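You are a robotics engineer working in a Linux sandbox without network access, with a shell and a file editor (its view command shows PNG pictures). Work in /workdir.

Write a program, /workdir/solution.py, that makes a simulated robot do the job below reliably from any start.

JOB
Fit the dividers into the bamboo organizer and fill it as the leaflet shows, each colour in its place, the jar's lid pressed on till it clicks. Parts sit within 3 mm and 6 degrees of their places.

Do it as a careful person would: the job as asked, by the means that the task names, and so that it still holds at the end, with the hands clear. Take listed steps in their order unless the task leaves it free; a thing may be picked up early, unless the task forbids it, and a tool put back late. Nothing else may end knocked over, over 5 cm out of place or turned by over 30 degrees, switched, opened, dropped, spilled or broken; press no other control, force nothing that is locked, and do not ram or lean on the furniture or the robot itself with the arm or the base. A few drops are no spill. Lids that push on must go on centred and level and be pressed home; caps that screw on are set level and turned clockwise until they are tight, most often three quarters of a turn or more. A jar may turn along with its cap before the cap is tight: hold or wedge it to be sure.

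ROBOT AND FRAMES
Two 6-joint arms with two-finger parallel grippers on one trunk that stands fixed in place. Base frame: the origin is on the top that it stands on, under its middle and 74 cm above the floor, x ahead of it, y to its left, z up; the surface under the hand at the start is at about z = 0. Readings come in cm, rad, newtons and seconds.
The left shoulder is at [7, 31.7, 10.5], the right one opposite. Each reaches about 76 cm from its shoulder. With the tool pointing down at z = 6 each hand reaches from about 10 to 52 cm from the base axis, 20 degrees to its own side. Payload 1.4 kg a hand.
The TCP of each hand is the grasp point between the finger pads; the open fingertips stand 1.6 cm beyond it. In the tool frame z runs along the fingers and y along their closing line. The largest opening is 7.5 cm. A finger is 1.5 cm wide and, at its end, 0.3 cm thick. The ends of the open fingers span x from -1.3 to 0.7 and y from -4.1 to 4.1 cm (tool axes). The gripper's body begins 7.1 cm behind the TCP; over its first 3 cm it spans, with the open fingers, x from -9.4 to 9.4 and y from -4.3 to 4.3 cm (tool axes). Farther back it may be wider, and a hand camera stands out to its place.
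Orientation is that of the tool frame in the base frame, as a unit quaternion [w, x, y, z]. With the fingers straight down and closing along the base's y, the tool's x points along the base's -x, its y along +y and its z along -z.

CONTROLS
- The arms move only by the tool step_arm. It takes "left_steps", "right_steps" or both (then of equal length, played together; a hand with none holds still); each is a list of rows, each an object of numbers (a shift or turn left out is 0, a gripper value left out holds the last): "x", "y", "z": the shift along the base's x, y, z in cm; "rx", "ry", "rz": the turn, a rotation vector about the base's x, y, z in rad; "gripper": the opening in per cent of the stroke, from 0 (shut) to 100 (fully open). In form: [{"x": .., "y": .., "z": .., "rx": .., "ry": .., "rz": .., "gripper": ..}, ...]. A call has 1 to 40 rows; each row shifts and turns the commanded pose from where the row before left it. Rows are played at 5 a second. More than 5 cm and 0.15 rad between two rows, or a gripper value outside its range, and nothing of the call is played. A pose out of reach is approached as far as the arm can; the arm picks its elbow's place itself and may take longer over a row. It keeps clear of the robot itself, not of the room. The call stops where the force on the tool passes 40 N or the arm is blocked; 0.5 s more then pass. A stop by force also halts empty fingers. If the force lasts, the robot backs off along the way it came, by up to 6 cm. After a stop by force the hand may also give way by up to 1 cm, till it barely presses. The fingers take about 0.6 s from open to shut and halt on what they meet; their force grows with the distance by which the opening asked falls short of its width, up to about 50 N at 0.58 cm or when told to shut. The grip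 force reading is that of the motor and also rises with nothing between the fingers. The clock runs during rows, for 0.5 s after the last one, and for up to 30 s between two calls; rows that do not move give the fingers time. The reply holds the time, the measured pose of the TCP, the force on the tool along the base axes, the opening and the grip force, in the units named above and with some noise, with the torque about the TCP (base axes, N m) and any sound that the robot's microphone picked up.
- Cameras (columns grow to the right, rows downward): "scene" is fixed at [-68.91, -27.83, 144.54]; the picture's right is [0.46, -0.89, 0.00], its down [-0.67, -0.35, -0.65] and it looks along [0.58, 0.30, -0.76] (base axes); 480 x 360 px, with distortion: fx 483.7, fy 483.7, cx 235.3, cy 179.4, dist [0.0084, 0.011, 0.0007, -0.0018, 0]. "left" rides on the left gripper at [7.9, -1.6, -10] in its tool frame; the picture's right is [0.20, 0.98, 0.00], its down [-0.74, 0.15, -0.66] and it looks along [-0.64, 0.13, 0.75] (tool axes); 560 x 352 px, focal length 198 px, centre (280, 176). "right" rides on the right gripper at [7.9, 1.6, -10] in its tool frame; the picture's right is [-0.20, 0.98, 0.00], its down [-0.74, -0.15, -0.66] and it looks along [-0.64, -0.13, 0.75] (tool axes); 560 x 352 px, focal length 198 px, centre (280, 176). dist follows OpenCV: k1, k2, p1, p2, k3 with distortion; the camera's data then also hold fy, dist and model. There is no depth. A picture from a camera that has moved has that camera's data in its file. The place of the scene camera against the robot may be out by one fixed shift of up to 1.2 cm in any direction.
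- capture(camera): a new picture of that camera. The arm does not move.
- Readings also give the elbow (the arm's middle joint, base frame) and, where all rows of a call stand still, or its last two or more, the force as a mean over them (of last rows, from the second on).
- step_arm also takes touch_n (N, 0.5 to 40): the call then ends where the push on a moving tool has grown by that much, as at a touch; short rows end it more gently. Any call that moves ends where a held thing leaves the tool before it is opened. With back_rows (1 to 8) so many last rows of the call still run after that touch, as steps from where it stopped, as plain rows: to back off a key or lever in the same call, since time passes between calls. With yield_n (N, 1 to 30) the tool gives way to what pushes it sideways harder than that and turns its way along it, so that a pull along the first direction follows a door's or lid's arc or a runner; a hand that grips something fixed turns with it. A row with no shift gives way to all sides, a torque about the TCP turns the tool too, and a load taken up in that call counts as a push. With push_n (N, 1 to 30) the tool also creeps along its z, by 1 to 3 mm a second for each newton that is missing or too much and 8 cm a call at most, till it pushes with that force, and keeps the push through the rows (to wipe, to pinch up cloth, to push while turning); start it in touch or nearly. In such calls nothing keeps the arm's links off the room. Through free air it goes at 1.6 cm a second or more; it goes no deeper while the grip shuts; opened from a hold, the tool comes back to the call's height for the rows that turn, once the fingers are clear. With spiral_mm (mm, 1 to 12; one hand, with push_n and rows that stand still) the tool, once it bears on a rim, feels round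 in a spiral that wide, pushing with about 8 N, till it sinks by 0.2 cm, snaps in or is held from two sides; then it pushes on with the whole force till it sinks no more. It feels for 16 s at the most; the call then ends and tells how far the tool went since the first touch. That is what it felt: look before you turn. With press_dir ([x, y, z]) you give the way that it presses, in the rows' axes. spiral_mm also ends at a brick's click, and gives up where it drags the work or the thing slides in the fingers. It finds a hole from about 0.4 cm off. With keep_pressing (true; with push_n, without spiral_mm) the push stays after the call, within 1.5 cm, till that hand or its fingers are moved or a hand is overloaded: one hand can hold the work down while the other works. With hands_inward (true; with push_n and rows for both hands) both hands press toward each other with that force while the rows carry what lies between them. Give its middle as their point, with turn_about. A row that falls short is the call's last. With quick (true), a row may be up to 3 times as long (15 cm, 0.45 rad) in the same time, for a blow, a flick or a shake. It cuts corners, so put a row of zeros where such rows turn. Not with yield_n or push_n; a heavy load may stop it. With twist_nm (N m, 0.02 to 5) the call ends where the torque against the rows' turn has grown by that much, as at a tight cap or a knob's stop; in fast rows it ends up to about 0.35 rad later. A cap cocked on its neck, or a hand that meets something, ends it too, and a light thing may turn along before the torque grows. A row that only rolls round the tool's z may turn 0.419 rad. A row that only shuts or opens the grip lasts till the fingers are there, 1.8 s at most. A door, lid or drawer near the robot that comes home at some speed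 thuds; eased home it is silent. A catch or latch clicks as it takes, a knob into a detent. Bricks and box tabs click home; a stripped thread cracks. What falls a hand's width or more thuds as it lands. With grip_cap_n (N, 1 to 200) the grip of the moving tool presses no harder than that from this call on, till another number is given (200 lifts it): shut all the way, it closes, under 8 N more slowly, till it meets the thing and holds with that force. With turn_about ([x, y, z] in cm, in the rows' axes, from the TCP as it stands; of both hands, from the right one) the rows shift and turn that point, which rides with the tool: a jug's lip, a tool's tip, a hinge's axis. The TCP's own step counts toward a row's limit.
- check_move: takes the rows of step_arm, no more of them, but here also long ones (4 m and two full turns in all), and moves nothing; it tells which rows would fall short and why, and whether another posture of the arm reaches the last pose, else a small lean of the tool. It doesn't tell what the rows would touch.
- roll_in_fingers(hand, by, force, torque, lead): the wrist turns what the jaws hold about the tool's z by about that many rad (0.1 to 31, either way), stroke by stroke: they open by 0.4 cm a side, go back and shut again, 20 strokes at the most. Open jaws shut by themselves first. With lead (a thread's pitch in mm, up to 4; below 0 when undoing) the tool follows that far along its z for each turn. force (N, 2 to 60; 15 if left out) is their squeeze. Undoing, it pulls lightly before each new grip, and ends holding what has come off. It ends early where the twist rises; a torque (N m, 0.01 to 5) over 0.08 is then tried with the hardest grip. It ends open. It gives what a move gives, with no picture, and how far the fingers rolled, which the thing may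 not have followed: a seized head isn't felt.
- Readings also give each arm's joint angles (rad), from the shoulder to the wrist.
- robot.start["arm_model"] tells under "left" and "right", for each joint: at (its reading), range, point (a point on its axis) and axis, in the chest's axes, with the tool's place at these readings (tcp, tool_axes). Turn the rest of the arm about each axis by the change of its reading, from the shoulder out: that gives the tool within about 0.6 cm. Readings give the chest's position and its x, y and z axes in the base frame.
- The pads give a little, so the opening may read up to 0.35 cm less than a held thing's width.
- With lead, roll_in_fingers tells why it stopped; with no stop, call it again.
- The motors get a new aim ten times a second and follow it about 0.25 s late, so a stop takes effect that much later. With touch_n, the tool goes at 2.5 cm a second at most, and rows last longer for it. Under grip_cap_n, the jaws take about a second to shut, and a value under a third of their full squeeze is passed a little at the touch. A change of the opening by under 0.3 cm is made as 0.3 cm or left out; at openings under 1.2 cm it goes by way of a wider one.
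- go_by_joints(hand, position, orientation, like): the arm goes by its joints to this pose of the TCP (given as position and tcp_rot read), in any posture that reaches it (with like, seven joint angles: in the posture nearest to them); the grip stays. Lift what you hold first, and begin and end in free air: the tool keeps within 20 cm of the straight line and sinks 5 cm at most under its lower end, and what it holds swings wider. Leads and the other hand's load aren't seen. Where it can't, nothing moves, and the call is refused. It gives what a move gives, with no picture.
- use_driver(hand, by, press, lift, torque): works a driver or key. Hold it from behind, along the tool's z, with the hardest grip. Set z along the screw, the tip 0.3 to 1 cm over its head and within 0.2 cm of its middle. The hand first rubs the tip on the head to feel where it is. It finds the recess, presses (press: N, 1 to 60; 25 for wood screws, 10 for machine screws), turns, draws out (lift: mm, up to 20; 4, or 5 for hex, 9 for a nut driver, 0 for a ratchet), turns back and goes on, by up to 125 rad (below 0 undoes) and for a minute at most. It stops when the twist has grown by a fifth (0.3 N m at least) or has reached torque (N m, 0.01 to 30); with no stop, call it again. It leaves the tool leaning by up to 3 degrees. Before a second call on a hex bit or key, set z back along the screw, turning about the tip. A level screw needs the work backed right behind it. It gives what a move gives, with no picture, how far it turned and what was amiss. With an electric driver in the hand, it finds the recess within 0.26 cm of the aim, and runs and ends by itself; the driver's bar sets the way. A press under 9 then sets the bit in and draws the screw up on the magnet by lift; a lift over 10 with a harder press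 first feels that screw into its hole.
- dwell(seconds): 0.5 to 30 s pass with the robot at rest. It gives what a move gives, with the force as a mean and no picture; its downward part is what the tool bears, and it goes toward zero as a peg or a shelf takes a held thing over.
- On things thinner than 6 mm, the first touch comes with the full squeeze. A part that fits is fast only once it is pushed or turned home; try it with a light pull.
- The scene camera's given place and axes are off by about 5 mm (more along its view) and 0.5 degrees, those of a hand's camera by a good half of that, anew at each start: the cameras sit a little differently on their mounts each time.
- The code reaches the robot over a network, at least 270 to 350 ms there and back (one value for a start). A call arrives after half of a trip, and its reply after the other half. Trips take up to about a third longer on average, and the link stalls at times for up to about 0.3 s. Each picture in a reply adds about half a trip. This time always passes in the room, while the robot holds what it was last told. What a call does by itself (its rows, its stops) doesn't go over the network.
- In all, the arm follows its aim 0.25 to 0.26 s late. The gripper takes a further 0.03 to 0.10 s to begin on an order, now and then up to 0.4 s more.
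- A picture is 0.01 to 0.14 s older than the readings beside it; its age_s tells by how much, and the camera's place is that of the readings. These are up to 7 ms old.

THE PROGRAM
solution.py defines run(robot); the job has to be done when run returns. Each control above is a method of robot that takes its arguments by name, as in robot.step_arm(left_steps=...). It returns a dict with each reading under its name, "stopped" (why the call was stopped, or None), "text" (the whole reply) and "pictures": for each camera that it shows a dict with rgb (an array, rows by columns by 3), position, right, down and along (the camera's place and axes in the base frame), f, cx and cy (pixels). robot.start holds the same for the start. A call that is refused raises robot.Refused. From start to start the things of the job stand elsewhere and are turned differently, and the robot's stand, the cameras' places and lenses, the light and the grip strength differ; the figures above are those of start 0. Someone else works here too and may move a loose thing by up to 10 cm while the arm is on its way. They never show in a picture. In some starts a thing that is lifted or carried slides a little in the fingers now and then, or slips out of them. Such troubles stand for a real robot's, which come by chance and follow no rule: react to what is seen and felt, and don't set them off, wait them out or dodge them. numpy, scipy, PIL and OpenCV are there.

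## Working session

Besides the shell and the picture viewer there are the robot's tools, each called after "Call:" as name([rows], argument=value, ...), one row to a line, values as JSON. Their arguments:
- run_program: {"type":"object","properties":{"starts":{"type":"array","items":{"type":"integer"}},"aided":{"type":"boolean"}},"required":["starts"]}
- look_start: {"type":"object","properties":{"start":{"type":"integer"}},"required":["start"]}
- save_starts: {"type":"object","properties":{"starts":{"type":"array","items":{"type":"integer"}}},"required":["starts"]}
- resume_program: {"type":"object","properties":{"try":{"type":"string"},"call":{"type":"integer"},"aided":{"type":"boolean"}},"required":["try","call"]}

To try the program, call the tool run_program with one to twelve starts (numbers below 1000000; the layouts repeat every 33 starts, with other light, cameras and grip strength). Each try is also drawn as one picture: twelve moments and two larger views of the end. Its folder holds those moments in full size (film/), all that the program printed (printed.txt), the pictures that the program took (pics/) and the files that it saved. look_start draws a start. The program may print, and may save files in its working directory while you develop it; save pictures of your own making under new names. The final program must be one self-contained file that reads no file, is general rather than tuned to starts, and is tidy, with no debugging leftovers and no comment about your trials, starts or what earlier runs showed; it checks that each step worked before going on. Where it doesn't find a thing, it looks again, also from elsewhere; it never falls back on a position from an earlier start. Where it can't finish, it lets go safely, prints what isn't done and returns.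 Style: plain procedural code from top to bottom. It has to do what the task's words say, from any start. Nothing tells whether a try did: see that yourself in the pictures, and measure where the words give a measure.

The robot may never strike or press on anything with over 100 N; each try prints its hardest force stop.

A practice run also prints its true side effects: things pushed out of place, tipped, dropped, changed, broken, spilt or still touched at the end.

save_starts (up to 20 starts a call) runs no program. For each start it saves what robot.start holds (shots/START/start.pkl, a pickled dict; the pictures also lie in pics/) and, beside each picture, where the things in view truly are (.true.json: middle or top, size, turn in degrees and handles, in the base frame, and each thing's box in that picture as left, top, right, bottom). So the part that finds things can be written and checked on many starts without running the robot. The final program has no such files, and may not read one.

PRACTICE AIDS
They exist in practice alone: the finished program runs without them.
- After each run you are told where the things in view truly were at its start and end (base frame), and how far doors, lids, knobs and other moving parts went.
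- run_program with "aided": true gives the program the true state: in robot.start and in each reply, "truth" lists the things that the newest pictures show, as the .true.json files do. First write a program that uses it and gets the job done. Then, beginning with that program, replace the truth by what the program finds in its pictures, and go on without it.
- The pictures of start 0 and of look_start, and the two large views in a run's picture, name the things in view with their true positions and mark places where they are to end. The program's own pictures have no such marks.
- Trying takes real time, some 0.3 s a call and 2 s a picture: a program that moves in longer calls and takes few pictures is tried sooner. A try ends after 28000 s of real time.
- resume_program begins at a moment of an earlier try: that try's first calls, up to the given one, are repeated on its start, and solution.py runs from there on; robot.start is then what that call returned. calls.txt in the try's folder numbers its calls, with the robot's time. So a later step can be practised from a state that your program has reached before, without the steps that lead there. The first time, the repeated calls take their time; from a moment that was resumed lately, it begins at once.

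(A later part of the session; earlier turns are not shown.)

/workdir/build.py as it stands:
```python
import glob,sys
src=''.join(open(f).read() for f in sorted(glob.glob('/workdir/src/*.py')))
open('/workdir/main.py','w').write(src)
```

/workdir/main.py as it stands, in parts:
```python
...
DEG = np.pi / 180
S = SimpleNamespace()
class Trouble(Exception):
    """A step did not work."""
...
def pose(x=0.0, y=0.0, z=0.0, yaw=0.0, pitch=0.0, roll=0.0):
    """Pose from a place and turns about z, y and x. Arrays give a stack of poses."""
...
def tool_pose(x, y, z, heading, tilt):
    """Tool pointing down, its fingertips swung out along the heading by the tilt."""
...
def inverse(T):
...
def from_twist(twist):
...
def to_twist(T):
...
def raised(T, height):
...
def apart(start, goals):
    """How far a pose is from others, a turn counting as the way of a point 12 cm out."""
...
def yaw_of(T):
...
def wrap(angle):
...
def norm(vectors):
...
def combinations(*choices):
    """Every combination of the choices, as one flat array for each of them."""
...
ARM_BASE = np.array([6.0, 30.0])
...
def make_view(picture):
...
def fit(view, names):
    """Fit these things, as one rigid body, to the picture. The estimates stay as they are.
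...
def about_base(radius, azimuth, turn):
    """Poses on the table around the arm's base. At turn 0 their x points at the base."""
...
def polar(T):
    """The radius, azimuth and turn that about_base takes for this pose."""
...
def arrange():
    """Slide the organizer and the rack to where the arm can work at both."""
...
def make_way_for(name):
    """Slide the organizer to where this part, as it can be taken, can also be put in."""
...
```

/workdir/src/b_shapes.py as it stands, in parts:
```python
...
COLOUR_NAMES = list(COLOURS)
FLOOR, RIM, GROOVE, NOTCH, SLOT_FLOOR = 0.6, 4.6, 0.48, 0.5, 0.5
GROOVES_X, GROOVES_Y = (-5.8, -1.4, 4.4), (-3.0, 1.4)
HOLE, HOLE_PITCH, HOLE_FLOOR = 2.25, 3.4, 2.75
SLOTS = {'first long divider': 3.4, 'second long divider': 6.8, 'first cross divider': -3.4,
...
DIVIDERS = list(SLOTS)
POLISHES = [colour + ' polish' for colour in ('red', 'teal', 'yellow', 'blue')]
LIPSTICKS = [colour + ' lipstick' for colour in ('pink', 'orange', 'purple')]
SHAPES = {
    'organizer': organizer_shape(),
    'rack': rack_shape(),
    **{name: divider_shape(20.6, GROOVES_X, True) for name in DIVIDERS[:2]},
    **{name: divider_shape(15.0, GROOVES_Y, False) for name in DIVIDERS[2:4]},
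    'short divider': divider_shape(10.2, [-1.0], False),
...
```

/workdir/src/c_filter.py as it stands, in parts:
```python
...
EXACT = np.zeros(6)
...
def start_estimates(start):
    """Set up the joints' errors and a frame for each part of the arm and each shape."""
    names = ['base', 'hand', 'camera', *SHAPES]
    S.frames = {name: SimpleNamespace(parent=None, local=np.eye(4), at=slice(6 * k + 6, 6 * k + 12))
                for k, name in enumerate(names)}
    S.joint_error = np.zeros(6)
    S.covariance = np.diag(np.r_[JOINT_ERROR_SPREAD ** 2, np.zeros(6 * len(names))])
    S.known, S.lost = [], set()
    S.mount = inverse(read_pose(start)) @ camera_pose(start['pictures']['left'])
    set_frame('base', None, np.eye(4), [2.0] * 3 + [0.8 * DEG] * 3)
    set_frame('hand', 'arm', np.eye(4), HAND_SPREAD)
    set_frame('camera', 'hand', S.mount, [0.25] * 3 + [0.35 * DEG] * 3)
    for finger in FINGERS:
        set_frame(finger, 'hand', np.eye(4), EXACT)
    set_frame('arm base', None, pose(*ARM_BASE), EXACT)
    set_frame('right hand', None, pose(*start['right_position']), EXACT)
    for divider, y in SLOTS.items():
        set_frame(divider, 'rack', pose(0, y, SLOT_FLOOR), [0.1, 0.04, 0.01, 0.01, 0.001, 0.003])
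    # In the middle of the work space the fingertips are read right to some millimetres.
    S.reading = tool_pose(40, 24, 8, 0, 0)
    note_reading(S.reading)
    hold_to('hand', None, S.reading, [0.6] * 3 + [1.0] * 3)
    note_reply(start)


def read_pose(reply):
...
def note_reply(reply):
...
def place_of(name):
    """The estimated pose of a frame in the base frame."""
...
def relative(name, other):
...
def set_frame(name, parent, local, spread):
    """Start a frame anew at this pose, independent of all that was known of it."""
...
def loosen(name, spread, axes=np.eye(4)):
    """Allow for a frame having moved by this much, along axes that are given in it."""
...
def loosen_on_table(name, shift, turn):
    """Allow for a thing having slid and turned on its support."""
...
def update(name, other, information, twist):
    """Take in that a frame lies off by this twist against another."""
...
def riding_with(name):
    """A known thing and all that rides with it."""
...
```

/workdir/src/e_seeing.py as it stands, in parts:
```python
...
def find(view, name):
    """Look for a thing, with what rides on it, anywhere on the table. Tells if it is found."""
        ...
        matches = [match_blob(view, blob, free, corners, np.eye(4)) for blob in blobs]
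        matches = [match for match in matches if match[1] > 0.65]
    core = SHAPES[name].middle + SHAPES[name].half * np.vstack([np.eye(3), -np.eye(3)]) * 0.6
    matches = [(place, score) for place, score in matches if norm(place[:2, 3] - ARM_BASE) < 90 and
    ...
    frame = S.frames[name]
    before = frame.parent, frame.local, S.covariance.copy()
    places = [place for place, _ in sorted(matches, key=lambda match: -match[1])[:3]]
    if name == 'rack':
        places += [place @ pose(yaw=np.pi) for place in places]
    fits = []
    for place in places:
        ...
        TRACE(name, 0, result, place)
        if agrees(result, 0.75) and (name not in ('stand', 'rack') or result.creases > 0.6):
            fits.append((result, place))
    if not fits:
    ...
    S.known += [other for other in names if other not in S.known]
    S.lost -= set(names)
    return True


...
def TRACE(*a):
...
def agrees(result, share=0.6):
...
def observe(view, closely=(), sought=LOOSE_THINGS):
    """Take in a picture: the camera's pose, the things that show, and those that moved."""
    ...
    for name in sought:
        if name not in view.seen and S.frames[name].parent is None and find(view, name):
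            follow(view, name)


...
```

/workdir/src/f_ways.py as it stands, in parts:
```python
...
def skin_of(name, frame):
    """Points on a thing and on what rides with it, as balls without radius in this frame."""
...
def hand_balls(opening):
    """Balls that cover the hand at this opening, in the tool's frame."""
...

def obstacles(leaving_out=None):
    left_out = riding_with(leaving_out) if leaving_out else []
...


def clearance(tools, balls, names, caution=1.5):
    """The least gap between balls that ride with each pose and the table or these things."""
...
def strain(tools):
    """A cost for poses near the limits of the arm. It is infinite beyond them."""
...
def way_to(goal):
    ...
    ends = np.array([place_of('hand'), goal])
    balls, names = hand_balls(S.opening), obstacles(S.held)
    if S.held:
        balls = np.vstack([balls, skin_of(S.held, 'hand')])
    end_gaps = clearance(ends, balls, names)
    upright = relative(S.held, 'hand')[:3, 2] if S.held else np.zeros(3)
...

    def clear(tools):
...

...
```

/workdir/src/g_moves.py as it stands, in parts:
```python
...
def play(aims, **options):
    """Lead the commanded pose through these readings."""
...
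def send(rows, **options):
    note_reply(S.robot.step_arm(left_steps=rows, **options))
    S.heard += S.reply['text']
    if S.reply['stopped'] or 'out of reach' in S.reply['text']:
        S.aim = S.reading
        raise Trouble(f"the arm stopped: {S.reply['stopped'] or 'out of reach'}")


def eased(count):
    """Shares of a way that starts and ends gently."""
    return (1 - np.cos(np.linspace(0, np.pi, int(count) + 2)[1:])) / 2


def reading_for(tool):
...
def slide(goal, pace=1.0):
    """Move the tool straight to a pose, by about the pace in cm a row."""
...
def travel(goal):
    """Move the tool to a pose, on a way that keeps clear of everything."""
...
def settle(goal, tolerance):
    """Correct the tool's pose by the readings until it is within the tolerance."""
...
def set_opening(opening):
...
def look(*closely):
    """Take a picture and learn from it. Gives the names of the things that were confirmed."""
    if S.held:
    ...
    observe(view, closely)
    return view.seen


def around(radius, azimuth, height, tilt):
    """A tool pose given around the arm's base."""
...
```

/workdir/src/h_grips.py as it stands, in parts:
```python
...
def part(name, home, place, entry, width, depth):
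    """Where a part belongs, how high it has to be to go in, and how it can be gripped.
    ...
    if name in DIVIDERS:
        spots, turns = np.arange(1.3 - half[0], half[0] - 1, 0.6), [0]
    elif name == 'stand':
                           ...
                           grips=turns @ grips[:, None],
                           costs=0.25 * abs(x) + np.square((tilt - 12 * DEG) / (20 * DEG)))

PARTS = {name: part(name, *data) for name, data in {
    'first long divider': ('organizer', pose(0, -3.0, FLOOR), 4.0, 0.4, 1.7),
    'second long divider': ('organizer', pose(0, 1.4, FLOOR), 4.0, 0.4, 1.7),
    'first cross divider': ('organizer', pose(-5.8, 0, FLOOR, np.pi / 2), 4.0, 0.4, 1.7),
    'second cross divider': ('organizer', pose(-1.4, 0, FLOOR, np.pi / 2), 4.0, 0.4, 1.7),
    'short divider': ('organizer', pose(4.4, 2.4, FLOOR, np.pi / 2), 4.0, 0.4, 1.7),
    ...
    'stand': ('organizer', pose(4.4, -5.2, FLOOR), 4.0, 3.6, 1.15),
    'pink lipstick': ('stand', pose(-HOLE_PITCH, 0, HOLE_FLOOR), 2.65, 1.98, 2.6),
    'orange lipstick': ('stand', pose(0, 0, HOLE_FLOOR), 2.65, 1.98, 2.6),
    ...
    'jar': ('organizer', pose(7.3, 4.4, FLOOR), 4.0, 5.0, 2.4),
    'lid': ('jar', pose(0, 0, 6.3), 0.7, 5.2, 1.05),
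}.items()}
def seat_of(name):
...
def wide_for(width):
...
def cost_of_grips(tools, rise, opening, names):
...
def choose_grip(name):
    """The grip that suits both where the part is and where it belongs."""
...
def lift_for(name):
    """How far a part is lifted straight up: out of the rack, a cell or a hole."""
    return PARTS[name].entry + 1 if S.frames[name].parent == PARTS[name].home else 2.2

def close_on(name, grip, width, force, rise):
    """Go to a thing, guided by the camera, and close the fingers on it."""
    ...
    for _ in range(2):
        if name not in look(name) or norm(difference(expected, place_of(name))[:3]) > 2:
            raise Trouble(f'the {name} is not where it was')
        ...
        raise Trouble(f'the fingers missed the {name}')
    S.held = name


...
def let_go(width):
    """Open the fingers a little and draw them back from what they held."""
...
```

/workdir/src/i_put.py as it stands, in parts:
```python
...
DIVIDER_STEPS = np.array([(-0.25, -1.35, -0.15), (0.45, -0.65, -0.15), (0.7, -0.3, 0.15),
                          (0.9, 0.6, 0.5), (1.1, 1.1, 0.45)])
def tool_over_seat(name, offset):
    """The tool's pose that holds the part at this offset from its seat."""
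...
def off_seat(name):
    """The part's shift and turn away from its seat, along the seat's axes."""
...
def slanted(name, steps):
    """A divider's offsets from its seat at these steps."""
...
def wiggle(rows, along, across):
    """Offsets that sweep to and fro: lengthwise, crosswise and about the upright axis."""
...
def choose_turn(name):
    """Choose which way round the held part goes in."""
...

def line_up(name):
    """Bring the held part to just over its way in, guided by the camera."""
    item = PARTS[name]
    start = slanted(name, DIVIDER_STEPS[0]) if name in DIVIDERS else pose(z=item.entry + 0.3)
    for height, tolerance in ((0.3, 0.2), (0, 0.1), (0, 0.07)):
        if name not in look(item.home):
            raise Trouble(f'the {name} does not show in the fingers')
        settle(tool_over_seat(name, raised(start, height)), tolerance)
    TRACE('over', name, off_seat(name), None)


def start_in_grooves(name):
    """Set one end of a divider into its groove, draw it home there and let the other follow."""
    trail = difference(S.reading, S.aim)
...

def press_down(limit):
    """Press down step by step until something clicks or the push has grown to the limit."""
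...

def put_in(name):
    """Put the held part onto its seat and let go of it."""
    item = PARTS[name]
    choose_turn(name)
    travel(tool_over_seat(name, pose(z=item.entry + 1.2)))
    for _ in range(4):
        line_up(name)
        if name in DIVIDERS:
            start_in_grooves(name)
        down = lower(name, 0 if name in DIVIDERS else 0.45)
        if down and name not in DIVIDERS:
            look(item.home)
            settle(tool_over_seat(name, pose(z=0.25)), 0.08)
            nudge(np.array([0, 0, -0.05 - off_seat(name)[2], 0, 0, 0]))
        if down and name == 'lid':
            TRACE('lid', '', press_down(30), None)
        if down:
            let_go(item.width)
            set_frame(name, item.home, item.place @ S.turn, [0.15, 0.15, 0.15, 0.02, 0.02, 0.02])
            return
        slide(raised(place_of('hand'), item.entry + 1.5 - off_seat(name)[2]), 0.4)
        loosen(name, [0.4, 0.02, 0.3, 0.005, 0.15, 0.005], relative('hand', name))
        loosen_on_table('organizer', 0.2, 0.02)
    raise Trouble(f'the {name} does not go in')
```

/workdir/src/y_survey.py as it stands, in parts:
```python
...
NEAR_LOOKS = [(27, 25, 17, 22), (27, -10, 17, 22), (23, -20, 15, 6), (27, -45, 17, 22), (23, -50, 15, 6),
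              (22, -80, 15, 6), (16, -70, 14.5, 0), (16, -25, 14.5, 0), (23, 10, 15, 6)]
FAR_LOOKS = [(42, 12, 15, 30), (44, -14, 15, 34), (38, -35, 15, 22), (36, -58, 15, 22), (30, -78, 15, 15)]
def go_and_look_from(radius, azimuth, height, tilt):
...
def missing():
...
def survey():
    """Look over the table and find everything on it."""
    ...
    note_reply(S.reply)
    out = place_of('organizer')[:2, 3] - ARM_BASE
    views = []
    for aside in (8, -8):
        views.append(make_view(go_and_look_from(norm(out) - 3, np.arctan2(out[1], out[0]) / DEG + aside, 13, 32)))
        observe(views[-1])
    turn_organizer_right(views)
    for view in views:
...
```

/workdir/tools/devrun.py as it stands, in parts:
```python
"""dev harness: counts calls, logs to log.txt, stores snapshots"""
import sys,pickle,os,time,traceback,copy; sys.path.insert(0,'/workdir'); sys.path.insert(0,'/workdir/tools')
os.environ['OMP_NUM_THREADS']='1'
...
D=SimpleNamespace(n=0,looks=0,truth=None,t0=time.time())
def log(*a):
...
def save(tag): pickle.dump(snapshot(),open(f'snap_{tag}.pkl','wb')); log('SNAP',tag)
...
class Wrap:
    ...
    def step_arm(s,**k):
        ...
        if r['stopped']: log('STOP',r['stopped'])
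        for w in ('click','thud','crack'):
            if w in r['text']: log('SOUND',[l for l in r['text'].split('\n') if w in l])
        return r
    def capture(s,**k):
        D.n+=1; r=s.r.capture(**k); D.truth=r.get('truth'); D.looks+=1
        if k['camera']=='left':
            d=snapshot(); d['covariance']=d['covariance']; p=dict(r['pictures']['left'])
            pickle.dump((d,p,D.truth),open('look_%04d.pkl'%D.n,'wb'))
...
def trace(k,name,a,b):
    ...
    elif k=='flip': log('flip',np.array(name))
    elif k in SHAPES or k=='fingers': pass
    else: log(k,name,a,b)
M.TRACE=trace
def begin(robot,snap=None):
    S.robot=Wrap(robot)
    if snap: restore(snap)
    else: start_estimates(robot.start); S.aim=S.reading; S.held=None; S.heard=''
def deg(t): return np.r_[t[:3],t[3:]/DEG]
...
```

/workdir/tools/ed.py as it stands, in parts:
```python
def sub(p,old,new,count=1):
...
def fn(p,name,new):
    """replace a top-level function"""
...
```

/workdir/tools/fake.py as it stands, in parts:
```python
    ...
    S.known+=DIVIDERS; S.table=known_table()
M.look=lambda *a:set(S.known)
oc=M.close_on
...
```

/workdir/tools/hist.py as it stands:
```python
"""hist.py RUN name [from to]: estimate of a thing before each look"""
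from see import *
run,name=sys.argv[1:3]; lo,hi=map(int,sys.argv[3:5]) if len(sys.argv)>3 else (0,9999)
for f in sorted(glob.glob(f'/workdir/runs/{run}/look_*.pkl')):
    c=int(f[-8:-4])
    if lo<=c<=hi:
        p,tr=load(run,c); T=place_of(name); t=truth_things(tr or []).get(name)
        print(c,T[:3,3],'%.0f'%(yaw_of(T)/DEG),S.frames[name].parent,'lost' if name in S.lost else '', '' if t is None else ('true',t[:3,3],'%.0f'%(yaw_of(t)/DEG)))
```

```bash
cd /workdir; cat > /tmp/e.py <<'E'
import sys; sys.path.insert(0,'/workdir/tools')
from ed import *
sub('b_shapes.py','SLOT_FLOOR = 0.6, 4.6,','SLOT_FLOOR = 0.5, 4.6,')
sub('b_shapes.py','HOLE_FLOOR = 2.25, 3.4, 2.75','HOLE_FLOOR = 2.25, 3.4, 2.8')
s=open('/workdir/src/h_grips.py').read()
s=s.replace('), 4.0, ','), 4.1, ').replace('2.65, 1.98','2.6, 1.98').replace('pose(0, 0, 6.3), 0.7,','pose(0, 0, 6.2), 0.8,')
s=s.replace("np.arange(1.3 - half[0], half[0] - 1, 0.6), [0]","0.6 * np.arange(-int(half[0]), int(half[0]) + 1), [0]").replace('costs=0.25 * abs(x)','costs=0.9 * abs(x)')
open('/workdir/src/h_grips.py','w').write(s)

sub('c_filter.py','''    S.known, S.lost = [], set()''','''    S.known, S.lost, S.held = [], set(), None''')
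sub('c_filter.py','''    note_reply(start)
''','''    note_reply(start)
    S.aim = S.reading
''')

# seeing
fn('e_seeing.py','follow','''
def allow_for_moving(name):
    """Allow for a thing having slid in the fingers, in its slot or on the table."""
    if name == S.held:
        loosen(name, [0.6, 0.05, 0.6, 0.01, 0.15, 0.01], relative('hand', name))
    elif name in DIVIDERS and S.frames[name].parent:
        loosen(name, [0.5, 0.05, 0.5, 0.01, 0.06, 0.005])
    else:
        loosen_on_table(name, 0.7, 0.08)


def follow(view, name):
    """Update a thing from the picture. If its place is seen to be empty, it counts as lost."""
    names, before = riding_with(name), S.covariance.copy()
    result = fit(view, names)
    if result is None or result.length < 40:
        return
    if not agrees(result, 0.75):
        allow_for_moving(name)
        wider = fit(view, names)
        if agrees(wider, max(result.share + 0.12, 0.65)):
            result = wider
        else:
            S.covariance = before
    TRACE('follow', name, result, None)
    if agrees(result):
        update(name, 'camera', result.information, result.twist)
        view.seen.add(name)
        S.lost.discard(name)
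    elif result.share < 0.4 and result.length > 70:
        S.lost.add(name)
''')
sub('e_seeing.py','''        if name not in view.seen and S.frames[name].parent is None and find(view, name):
            follow(view, name)''','''        may_have_moved = name in POLISHES + LIPSTICKS + ['jar'] and S.frames[name].parent is None
        missed = name not in S.known or name in S.lost and name != S.held
        if (missed or may_have_moved and name not in view.seen) and find(view, name):
            follow(view, name)''')
sub('e_seeing.py','''    if name == 'rack':
        places += [place @ pose(yaw=np.pi) for place in places]
''','''    if name == 'rack' and name not in S.known:
        places += [place @ pose(yaw=np.pi) for place in places]
    elif name in ('organizer', 'rack') and name in S.known:
        places = [place @ pose(yaw=np.pi * ((inverse(place) @ frame.local)[0, 0] < 0)) for place in places]
''')
sub('e_seeing.py','''        if agrees(result, 0.75) and (name not in ('stand', 'rack') or result.creases > 0.6):
''','''        boxy = name in ('stand', 'rack') or name == 'organizer' and name in S.known
        if agrees(result, 0.75) and (not boxy or result.creases > 0.6 and result.length > 8 * SHAPES[name].half.sum()):
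''')
sub('e_seeing.py','''    S.lost -= set(names)
    return True''','''    S.lost.discard(name)
    TRACE('found', name, before[1], None)
    return True''')

# ways and moves
sub('f_ways.py','''def obstacles(''','''def moving_balls():
    """Balls that cover the hand as it is now, and what it holds."""
    return np.vstack([hand_balls(S.opening), skin_of(S.held, 'hand')]) if S.held else hand_balls(S.opening)


def obstacles(''')
sub('f_ways.py','''    balls, names = hand_balls(S.opening), obstacles(S.held)
    if S.held:
        balls = np.vstack([balls, skin_of(S.held, 'hand')])
''','''    balls, names = moving_balls(), obstacles(S.held)
''')
sub('g_moves.py','''    S.heard += S.reply['text']
''','')
sub('g_moves.py','''        raise Trouble(f"the arm stopped: {S.reply['stopped'] or 'out of reach'}")
''','''        raise Trouble(f"the arm stopped: {S.reply['stopped'] or 'out of reach'}")
    if S.held and not still_holds():
        raise Trouble(f'the {S.held} slipped out')


def still_holds():
    return S.opening > 0.4 * S.gripped_width
''')
s=open('/workdir/src/g_moves.py').read()
s+='''

def look_at(point, heading, *closely, tilt=12 * DEG):
    """Go to where the camera sees this point, about along the heading, and look."""
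    headings, tilts, heights = combinations(heading + np.arange(-120, 121, 15) * DEG,
                                            np.arange(0, 49, 8) * DEG, [11, 13, 15, 17])
    tools = tool_pose(0, 0, heights, headings, tilts)
    eyes, rays = (tools @ S.mount)[:, :3, 3], tools[:, :3, :3] @ [-0.33, 0.05, 0.94]
    tools[:, :2, 3] += point[:2] - (eyes + rays * (point[2] - eyes[:, 2:]) / rays[:, 2:])[:, :2]
    costs = strain(tools) + 3 * abs(headings - heading) + 4 * abs(tilts - tilt) + 0.3 * abs(heights - 13)
    costs[clearance(tools, moving_balls(), obstacles(S.held)) < 1.5] = np.inf
    if not np.isfinite(costs.min()):
        raise Trouble('a place cannot be looked at')
    travel(tools[costs.argmin()])
    return look(*closely)
'''
s=s.replace('''    """Take a picture and learn from it. Gives the names of the things that were confirmed."""''','''    """Take a picture and learn from it. Its view has the names of the things that were seen."""''').replace('return view.seen','return view')
open('/workdir/src/g_moves.py','w').write(s)

# grips
sub('h_grips.py','name not in look(name) or','name not in look(name).seen or')
sub('h_grips.py','''    S.held = name
''','''    S.held, S.gripped_width = name, S.opening
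''')
fn('h_grips.py','pick_up','''
def grasp(name, grip, lift):
    """Close the fingers on a part and lift it."""
    close_on(name, grip, PARTS[name].width, 30, lift)
    S.taken_from = S.frames[name].parent, S.frames[name].local
    # The pads centre and square the part. It keeps only its offset in their plane.
    offset = to_twist(relative(name, 'hand') @ grip) * [1, 0, 1, 0, 1, 0]
    set_frame(name, 'hand', from_twist(offset) @ inverse(grip), EXACT)
    loosen(name, [0.12, 0.01, 0.08, 0.004, 0.02, 0.003], relative('hand', name))
    slide(raised(place_of('hand'), lift), 0.5)
    look()


def pick_up(name):
    grasp(name, choose_grip(name), lift_for(name))
''')
sub('h_grips.py','''    return PARTS[name].entry + 1 if S.frames[name].parent == PARTS[name].home else 2.2''',
'''    return PARTS[name].entry + 1 if S.frames[name].parent == PARTS[name].home else 2.2''')

# putting
fn('i_put.py','line_up','''
def line_up(name):
    """Bring the held part to just over its way in, guided by the camera."""
    item = PARTS[name]
    start = slanted(name, DIVIDER_STEPS[0]) if name in DIVIDERS else pose(z=item.entry + 0.3)
    for height, tolerance in ((0.3, 0.2), (0, 0.1), (0, 0.07)):
        look(item.home)
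        goal = tool_over_seat(name, raised(start, height))
        if S.lost & {name, item.home, 'organizer'} or apart(place_of('hand'), goal) > 4:
            raise Trouble(f'the {name} or its place has moved')
        settle(goal, tolerance)
    TRACE('over', name, off_seat(name), None)
''')
fn('i_put.py','lower','''
def push():
    return S.reply['left_contact_force'][2]


def lower(name, bottom):
    """Lower the part with a light push, wiggling it where it catches. Tells if it got down."""
    aim = height = off_seat(name)[2]
    stalls, free = 0, np.clip(push(), -1, 1)
    while stalls < 5:
        tight = stalls > 0 or name in DIVIDERS[2:] and 1.7 < height < 2.9
        before, aim = aim, max(aim - (0.3 if tight else 0.55), height - (0.5 if stalls else 0.9), bottom - 0.3)
        rows, size = (10, 0.08 + 0.03 * stalls) if tight else (3, 0)
        offsets = pose(z=np.linspace(before, aim, rows + 1)[1:]) @ wiggle(rows, size, size)
        play([reading_for(tool) for tool in tool_over_seat(name, offsets)])
        height = off_seat(name)[2]
        TRACE('lower', name, np.array([aim, height, stalls]), np.array(S.reply['left_contact_force']))
        if height < bottom + (0.25 if push() - free > 4 else 0.12):
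            return True
        stalls = stalls + 1 if push() - free > 4 or aim >= before else 0
    return False
''')
fn('i_put.py','press_down','''
def press_down(name, limit, lowest):
    """Press the held part down until it snaps, pushes back this hard or has got this low."""
    free = np.clip(push(), -1, 1)
    for _ in range(14):
        play([raised(S.aim, -0.07), raised(S.aim, -0.14)])
        TRACE('press', '', off_seat(name)[:3], np.array(S.reply['left_contact_force']))
        snapped = 'snap' in S.reply['text'] or 'click' in S.reply['text']
        if snapped or push() - free > limit or off_seat(name)[2] < lowest:
            break
    if push() - free > 6:
        play([raised(S.aim, (push() - free - 3) / 40)])
    return snapped


def touch_down(name):
    """Set the held part, which hangs just over its seat, down in the middle of it."""
    for _ in range(3):
        look(PARTS[name].home)
        settle(tool_over_seat(name, pose(z=0.9 if name == 'lid' else 0.25)), 0.08)
        if name == 'lid':
            S.snapped = press_down(name, 34, -0.3)
            return
        press_down(name, 4, 0)
        if norm(off_seat(name)[:2]) < 0.13:
            return


def leave_in_place(name):
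    item, offset = PARTS[name], off_seat(name) * [1, 1, 0, 0, 0, 0]
    let_go(item.width)
    set_frame(name, item.home, item.place @ from_twist(offset * (name not in DIVIDERS)), np.repeat([0.15, 0.02], 3))
    loosen_on_table('organizer', 0.1, 0.01)
''')
fn('i_put.py','put_in','''
def put_in(name):
    """Put the held part onto its seat and let go of it."""
    item = PARTS[name]
    choose_turn(name)
    travel(tool_over_seat(name, pose(z=item.entry + 1.2)))
    line_up(name)
    if name in DIVIDERS:
        start_in_grooves(name)
    if not lower(name, 0 if name in DIVIDERS else 1.1 if name == 'lid' else 0.6):
        slide(raised(place_of('hand'), item.entry + 1.5 - off_seat(name)[2]), 0.4)
        allow_for_moving(name)
        loosen_on_table('organizer', 0.2, 0.02)
        raise Trouble(f'the {name} does not go in')
    if name not in DIVIDERS:
        touch_down(name)
    leave_in_place(name)


def centre(name):
    """Grip a part that stands in its cell, and set it down in the middle."""
    item = PARTS[name]
    costs = cost_of_grips(place_of(name) @ item.grips, 0.4, wide_for(item.width), obstacles()) + item.costs[:, None]
    if not np.isfinite(costs.min()):
        raise Trouble(f'there is no grip for the {name}')
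    grasp(name, item.grips.reshape(-1, 4, 4)[costs.argmin()], 0.4)
    S.turn = item.turns[apart(place_of(name), seat_of(name) @ item.turns).argmin()]
    if len(item.turns) > 2:
        S.turn = pose(yaw=yaw_of(inverse(seat_of(name)) @ place_of(name)))
    touch_down(name)
    leave_in_place(name)
''')
sub('y_survey.py','''    out = place_of('organizer')[:2, 3] - ARM_BASE
    views = []
    for aside in (8, -8):
        views.append(make_view(go_and_look_from(norm(out) - 3, np.arctan2(out[1], out[0]) / DEG + aside, 13, 32)))
        observe(views[-1])
''','''    radius, azimuth, _ = polar(place_of('organizer'))
    views = [look_at(about_base(radius, azimuth + aside, 0)[:3, 3] + [0, 0, 3], azimuth + aside, tilt=28 * DEG)
             for aside in (8 * DEG, -8 * DEG)]
''')
open('/workdir/src/z_run.py','w').write('''

# ---------------------------------------------------------------- the job

def search_for(name):
    """Look for a lost thing round its last place, and then all over the table."""
    radius, azimuth, _ = polar(place_of(name))
    spots = [(radius, azimuth, 0), (radius - 7, azimuth + 6 / radius, -0.5), (radius - 7, azimuth - 6 / radius, 0.5),
             (radius + 7, azimuth, 0)] + [(r + 6, a * DEG, 0) for r, a, _, _ in NEAR_LOOKS + FAR_LOOKS]
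    for radius, azimuth, aside in spots:
        if name in S.known and name not in S.lost:
            return
        try:
            look_at(about_base(radius, azimuth, 0)[:3, 3], azimuth + aside, name)
        except Trouble:
            continue
    raise Trouble(f'the {name} was not found')


def error_of(name):
    """How far a part is from its seat: sideways, and up or down at its worst corner."""
    offset = off_seat(name)
    return norm(offset[:2]), abs(offset[2]) + abs(offset[3:5]) @ SHAPES[name].half[1::-1]


def inspect(name):
    """Look at a part in its place until the camera has measured it."""
    seat = seat_of(name)
    azimuth = polar(seat)[1]
    if name in DIVIDERS:
        headings = sorted(azimuth + wrap(yaw_of(seat) + np.array([-2.2, -0.9, 0.9, 2.2]) - azimuth),
                          key=lambda heading: abs(heading - azimuth))[:3]
    elif name in look(name).seen and error_of(name)[0] < 0.13:
        return
    else:
        headings = azimuth + np.array([0, 0.8, -0.8])
    for heading in headings:
        if name in look_at(seat[:3, 3] + [0, 0, 3], heading, name).seen:
            return
    S.lost.add(name)


def sits_well(name):
    aside, height = error_of(name)
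    TRACE('sits', name, off_seat(name), name in S.lost)
    return name not in S.lost and aside < 0.22 and height < 0.35


def recover():
    """After a trouble, see what the fingers hold and take the hand clear."""
    name, S.held = S.held, None
    send([{}] * 3)
    if name and still_holds():
        S.held = name
    elif name:
        set_frame(name, *S.taken_from, EXACT)
        allow_for_moving(name)
        S.lost.add(name)
        TRACE('dropped', name, place_of('hand')[:3, 3], None)
        set_opening(wide_for(S.gripped_width))
    look()


def see_to(name):
    """Get a part into its place, trying again when something goes wrong. Tells if it is there."""
    item = PARTS[name]
    for _ in range(8):
        try:
            for needed in ('organizer', item.home, S.frames[name].parent, name):
                if needed not in (None, 'hand', S.held):
                    search_for(needed)
            if name not in DIVIDERS + ['lid'] and S.frames[name].parent == item.home and error_of(name)[1] < 0.35:
                centre(name)
            else:
                if not S.held:
                    try:
                        choose_grip(name)
                    except Trouble:
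                        make_way_for(name)
                    pick_up(name)
                put_in(name)
            inspect(name)
            if sits_well(name):
                return True
        except Trouble as trouble:
            TRACE('trouble', name, trouble, None)
            recover()
            if 'not found' in str(trouble):
                break
    return False
''')
E
python3 /tmp/e.py; python3 build.py
python3 - <<'E'
s=open('/workdir/tools/devrun.py').read()
s=s.replace("""for w in ('click','thud','crack'):
            if w in r['text']: log('SOUND',[l for l in r['text'].split('\\n') if w in l])""","""if 'heard' in r['text']: log('SOUND',r.get('heard'))""")
s=s.replace("""    elif k in SHAPES or k=='fingers': pass""","""    elif k in SHAPES or k=='fingers': pass
    elif k=='follow':
        if a.share<0.6: log('weak',name,'%.2f len %d'%(a.share,a.length))
    elif k=='found':
        if a[:3,3].any(): log('FOUND',name,a[:3,3],'->',place_of(name)[:3,3])
    elif k=='sits': log('SITS',name,deg(a),'LOST' if b else '')
    elif k=='trouble': log('TROUBLE',name,a,'at',[f.name for f in traceback.extract_tb(a.__traceback__)][1:])""")
s=s.replace("; S.aim=S.reading; S.held=None; S.heard=''","")
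s=s.replace("""        if k['camera']=='left':
""","""        if D.truth: watch(D.truth)
        if k['camera']=='left':
""")
s+='''
NAMES={'organizer':'bamboo organizer','stand':'lipstick stand','jar':'cotton swab jar','lid':'jar lid'}
def true_name(n): return NAMES.get(n) or (' '.join(n.split()[-2:]).replace('polish','nail polish'))
D.seen={}; D.hand=None
def watch(truth):
    """log true disturbances: things that moved on the table, parts that slid in the fingers"""
    for t in truth:
        n=t['name']
        if 'divider' in n or 'centre' not in t: continue
        c=np.array(t['centre']); old=D.seen.get(n); D.seen[n]=(c,t['tilt'])
        mine=[k for k in SHAPES if true_name(k)==n]
        if old and not(mine and S.frames[mine[0]].parent) and (norm(c-old[0])>0.7 or abs(t['tilt']-old[1])>10): log('TRUE moved',n,old[0],'->',c,'tilt',t['tilt'])
    if S.held in PARTS and S.frames[S.held].parent=='hand':
        n=S.held; c=(place_of(n)@pose(z=SHAPES[n].half[2]))[:3,3]; ts=[t for t in truth if t['name']==true_name(n)]
        if ts:
            t=min(ts,key=lambda t:norm(t['centre']-c)); e=t['centre']-c; et=t['tilt']-np.arccos(min(1,place_of(n)[2,2]))/DEG
            if abs(e[2])>0.35 or abs(et)>4: log('TRUE inhand',n,e,'tilt',t['tilt'],'(%.0f)'%et,'op',S.opening)
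'''
open('/workdir/tools/devrun.py','w').write(s)
s=open('/workdir/tools/fake.py').read()
s=s.replace("M.look=lambda *a:set(S.known)","M.look=lambda *a:SimpleNamespace(seen=set(S.known))")
open('/workdir/tools/fake.py','w').write(s)
E
cat > solution.py <<'E'
import sys; sys.path.insert(0,'/workdir/tools')
from devrun import *
def run(robot):
    begin(robot)
    try:
        survey(); log('missing',missing()); save('survey')
        for k in range(3):
            try: search_for('organizer'); search_for('rack'); arrange(); break
            except Trouble as e: trace('trouble','arrange',e,None); recover()
        save('arranged')
        for name in PARTS:
            ok=see_to(name); log('RESULT',name,ok); save(name.replace(' ','_'))
            if S.held: S.held=None; set_frame(name,None,pose(200),EXACT); set_opening(7)
        travel(around(27,0,17,.4)); look()
    except Exception: log('CRASH',traceback.format_exc())
    log('time',time.time()-D.t0)
E
cd tools; export OMP_NUM_THREADS=1 OPENBLAS_NUM_THREADS=1; (python3 fake.py 2 3 4 5 8 10 14 16  > /tmp/f1.txt 2>&1 &  python3 fake.py 19 22 0 1 7 9 13 29 > /tmp/f2.txt 2>&1; wait); cat /tmp/f1.txt /tmp/f2.txt | cut -c1-200
```

```text
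2 [org 35/35 c2 t16] [rac 21/21 c12 t56] r44 az-36 h-32 c34 r56 az-14 h-2 c0 se4.2 fi4.9 sh5.5 !way stand r44 az-36 h-32 !!! there is no grip for the stand 6s
3 [org 23/23 c1 t16] [rac 29/29 c6 t56] r44 az-30 h-37 c31 r56 az-6 h-5 c0 !way stand r44 az-30 h-37 !!! there is no grip for the stand 6s
4 [org 19/19 c1 t16] [rac 27/27 c6 t56] r38 az-33 h-31 c25 r56 az-16 h-2 c0 st6.2 5s
5 [org 23/23 c1 t0] [rac 31/31 c7 t56] r49 az-38 h-47 c51 r56 az-12 h1 c0 fi5.1 !way stand r49 az-38 h-47 !!! there is no grip for the stand 6s
8 [org 35/35 c1 t32] [rac 18/37 c18 t56] [rac 21/21 c4 t56] r48 az-14 h-45 c43 r53 az-39 h12 c0 !way stand r48 az-14 h-45 !!! there is no grip for the stand 6s
10 [org 39/39 c1 t16] [rac 20/27 c6 t56] [rac 7/7 c3 t36] r34 az-5 h-45 c23 r56 az-13 h1 c0 fi4.5 se4.3 st5.8 6s
14 [org 39/39 c3 t16] [rac 33/33 c13 t56] r45 az-9 h-35 c37 r54 az-33 h14 c0 !way stand r45 az-9 h-35 !!! there is no grip for the stand 5s
16 [org 33/33 c2 t32] [rac 22/29 c17 t56] [rac 7/7 c3 t44] r42 az-8 h-51 c31 r56 az-26 h1 c0 sh4.3 st9.5 6s
19 [org 33/33 c5 t32] [rac 33/33 c8 t56] r48 az-32 h-51 c44 r55 az-7 h-8 c0 sh5.3 !way stand r48 az-32 h-51 !!! there is no grip for the stand 6s
22 [org 15/15 c1 t0] [rac 29/29 c14 t56] r42 az-33 h-22 c31 r56 az-12 h1 c0 st9.4 5s
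0 [org 21/21 c0 t0] r32 az-10 h-6 c9 r46 az21 h43 c0 st5.7 5s
1 [org 27/27 c0 t0] [rac 3/3 c2 t25] r38 az-16 h-18 c18 r53 az10 h23 c0 se5.0 st5.5 6s
7 [org 21/21 c0 t0] r32 az-9 h-12 c13 r52 az20 h20 c0 st5.1 5s
9 [org 21/21 c0 t0] [rac 5/5 c2 t25] r31 az-12 h-6 c10 r49 az12 h43 c0 st4.7 6s
13 [org 21/21 c0 t0] [rac 15/15 c11 t36] r32 az-11 h-13 c17 r50 az10 h35 c0 st4.8 5s
29 [org 23/23 c0 t0] r31 az-10 h-0 c8 r48 az19 h49 c3 st4.7 5s
```

```bash
cd /workdir; sed -i 's/4.1, 3.6, 1.15)/4.1, 3.6, 1.0)/' src/h_grips.py; python3 build.py; cd tools; export OMP_NUM_THREADS=1 OPENBLAS_NUM_THREADS=1; (python3 fake.py 2 3 5  > /tmp/f1.txt 2>&1 &  python3 fake.py 19 8 14 > /tmp/f2.txt 2>&1; wait); cat /tmp/f1.txt /tmp/f2.txt | cut -c1-200; cat > sumlog.py <<'E'
"""sumlog.py RUNNO [pattern]: short summary of a batch"""
import sys,glob,re
pat=sys.argv[2] if len(sys.argv)>2 else 'TRUE|TROUBLE|CRASH|Error|FOUND|dropped|STOP|thud'
for d in sorted(glob.glob(f'/workdir/runs/{int(sys.argv[1]):03d}_start*'),key=lambda d:int(d.split('start')[-1])):
    L=open(d+'/log.txt').read().split('\n'); n=int(d.split('start')[-1])
    bad=[re.search('RESULT (.*) False',l)[1] for l in L if re.search('RESULT .* False',l)]
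    print('==',n,'(%d)'%(n%33),'ok',sum('RESULT' in l and 'True' in l for l in L),'bad',bad,[l.split()[0]+'c '+l.split()[2][:4]+'s' for l in L if ' time ' in l])
    last=None;k=0
    for l in L:
        if re.search(pat,l):
            l=re.sub(' +',' ',l).replace('[ ','[').replace("'",''); key=re.sub(r'[-\d.]+','',l).replace(' ','')
            if key!=last:
                k+=1
                if k<=int(sys.argv[3] if len(sys.argv)>3 else 12): print('  ',l[:150])
            last=key
E
```

```text
2 [org 39/39 c2 t16] [rac 21/21 c12 t56] r44 az-36 h-26 c39 r56 az-15 h-2 c0 se4.5 fi5.2 sh5.5 6s
3 [org 23/23 c1 t16] [rac 29/29 c6 t56] r44 az-30 h-37 c31 r56 az-6 h-5 c0 5s
5 [org 29/29 c1 t0] [rac 22/31 c13 t56] [rac 9/9 c3 t44] r44 az-10 h-24 c35 r57 az-33 h1 c0 fi4.5 6s
19 [org 33/33 c5 t32] [rac 33/33 c8 t56] r48 az-32 h-51 c45 r55 az-7 h-8 c0 sh5.3 st5.1 5s
8 [org 37/37 c1 t32] [rac 33/33 c18 t56] r46 az-14 h-57 c46 r56 az-35 h0 c0 sh4.9 st5.4 5s
14 [org 32/39 c2 t16] [org 7/7 c1 t16] [rac 22/29 c17 t56] [rac 7/7 c3 t44] r45 az-9 h-47 c37 r57 az-31 h-2 c2 fi4.3 7s
```

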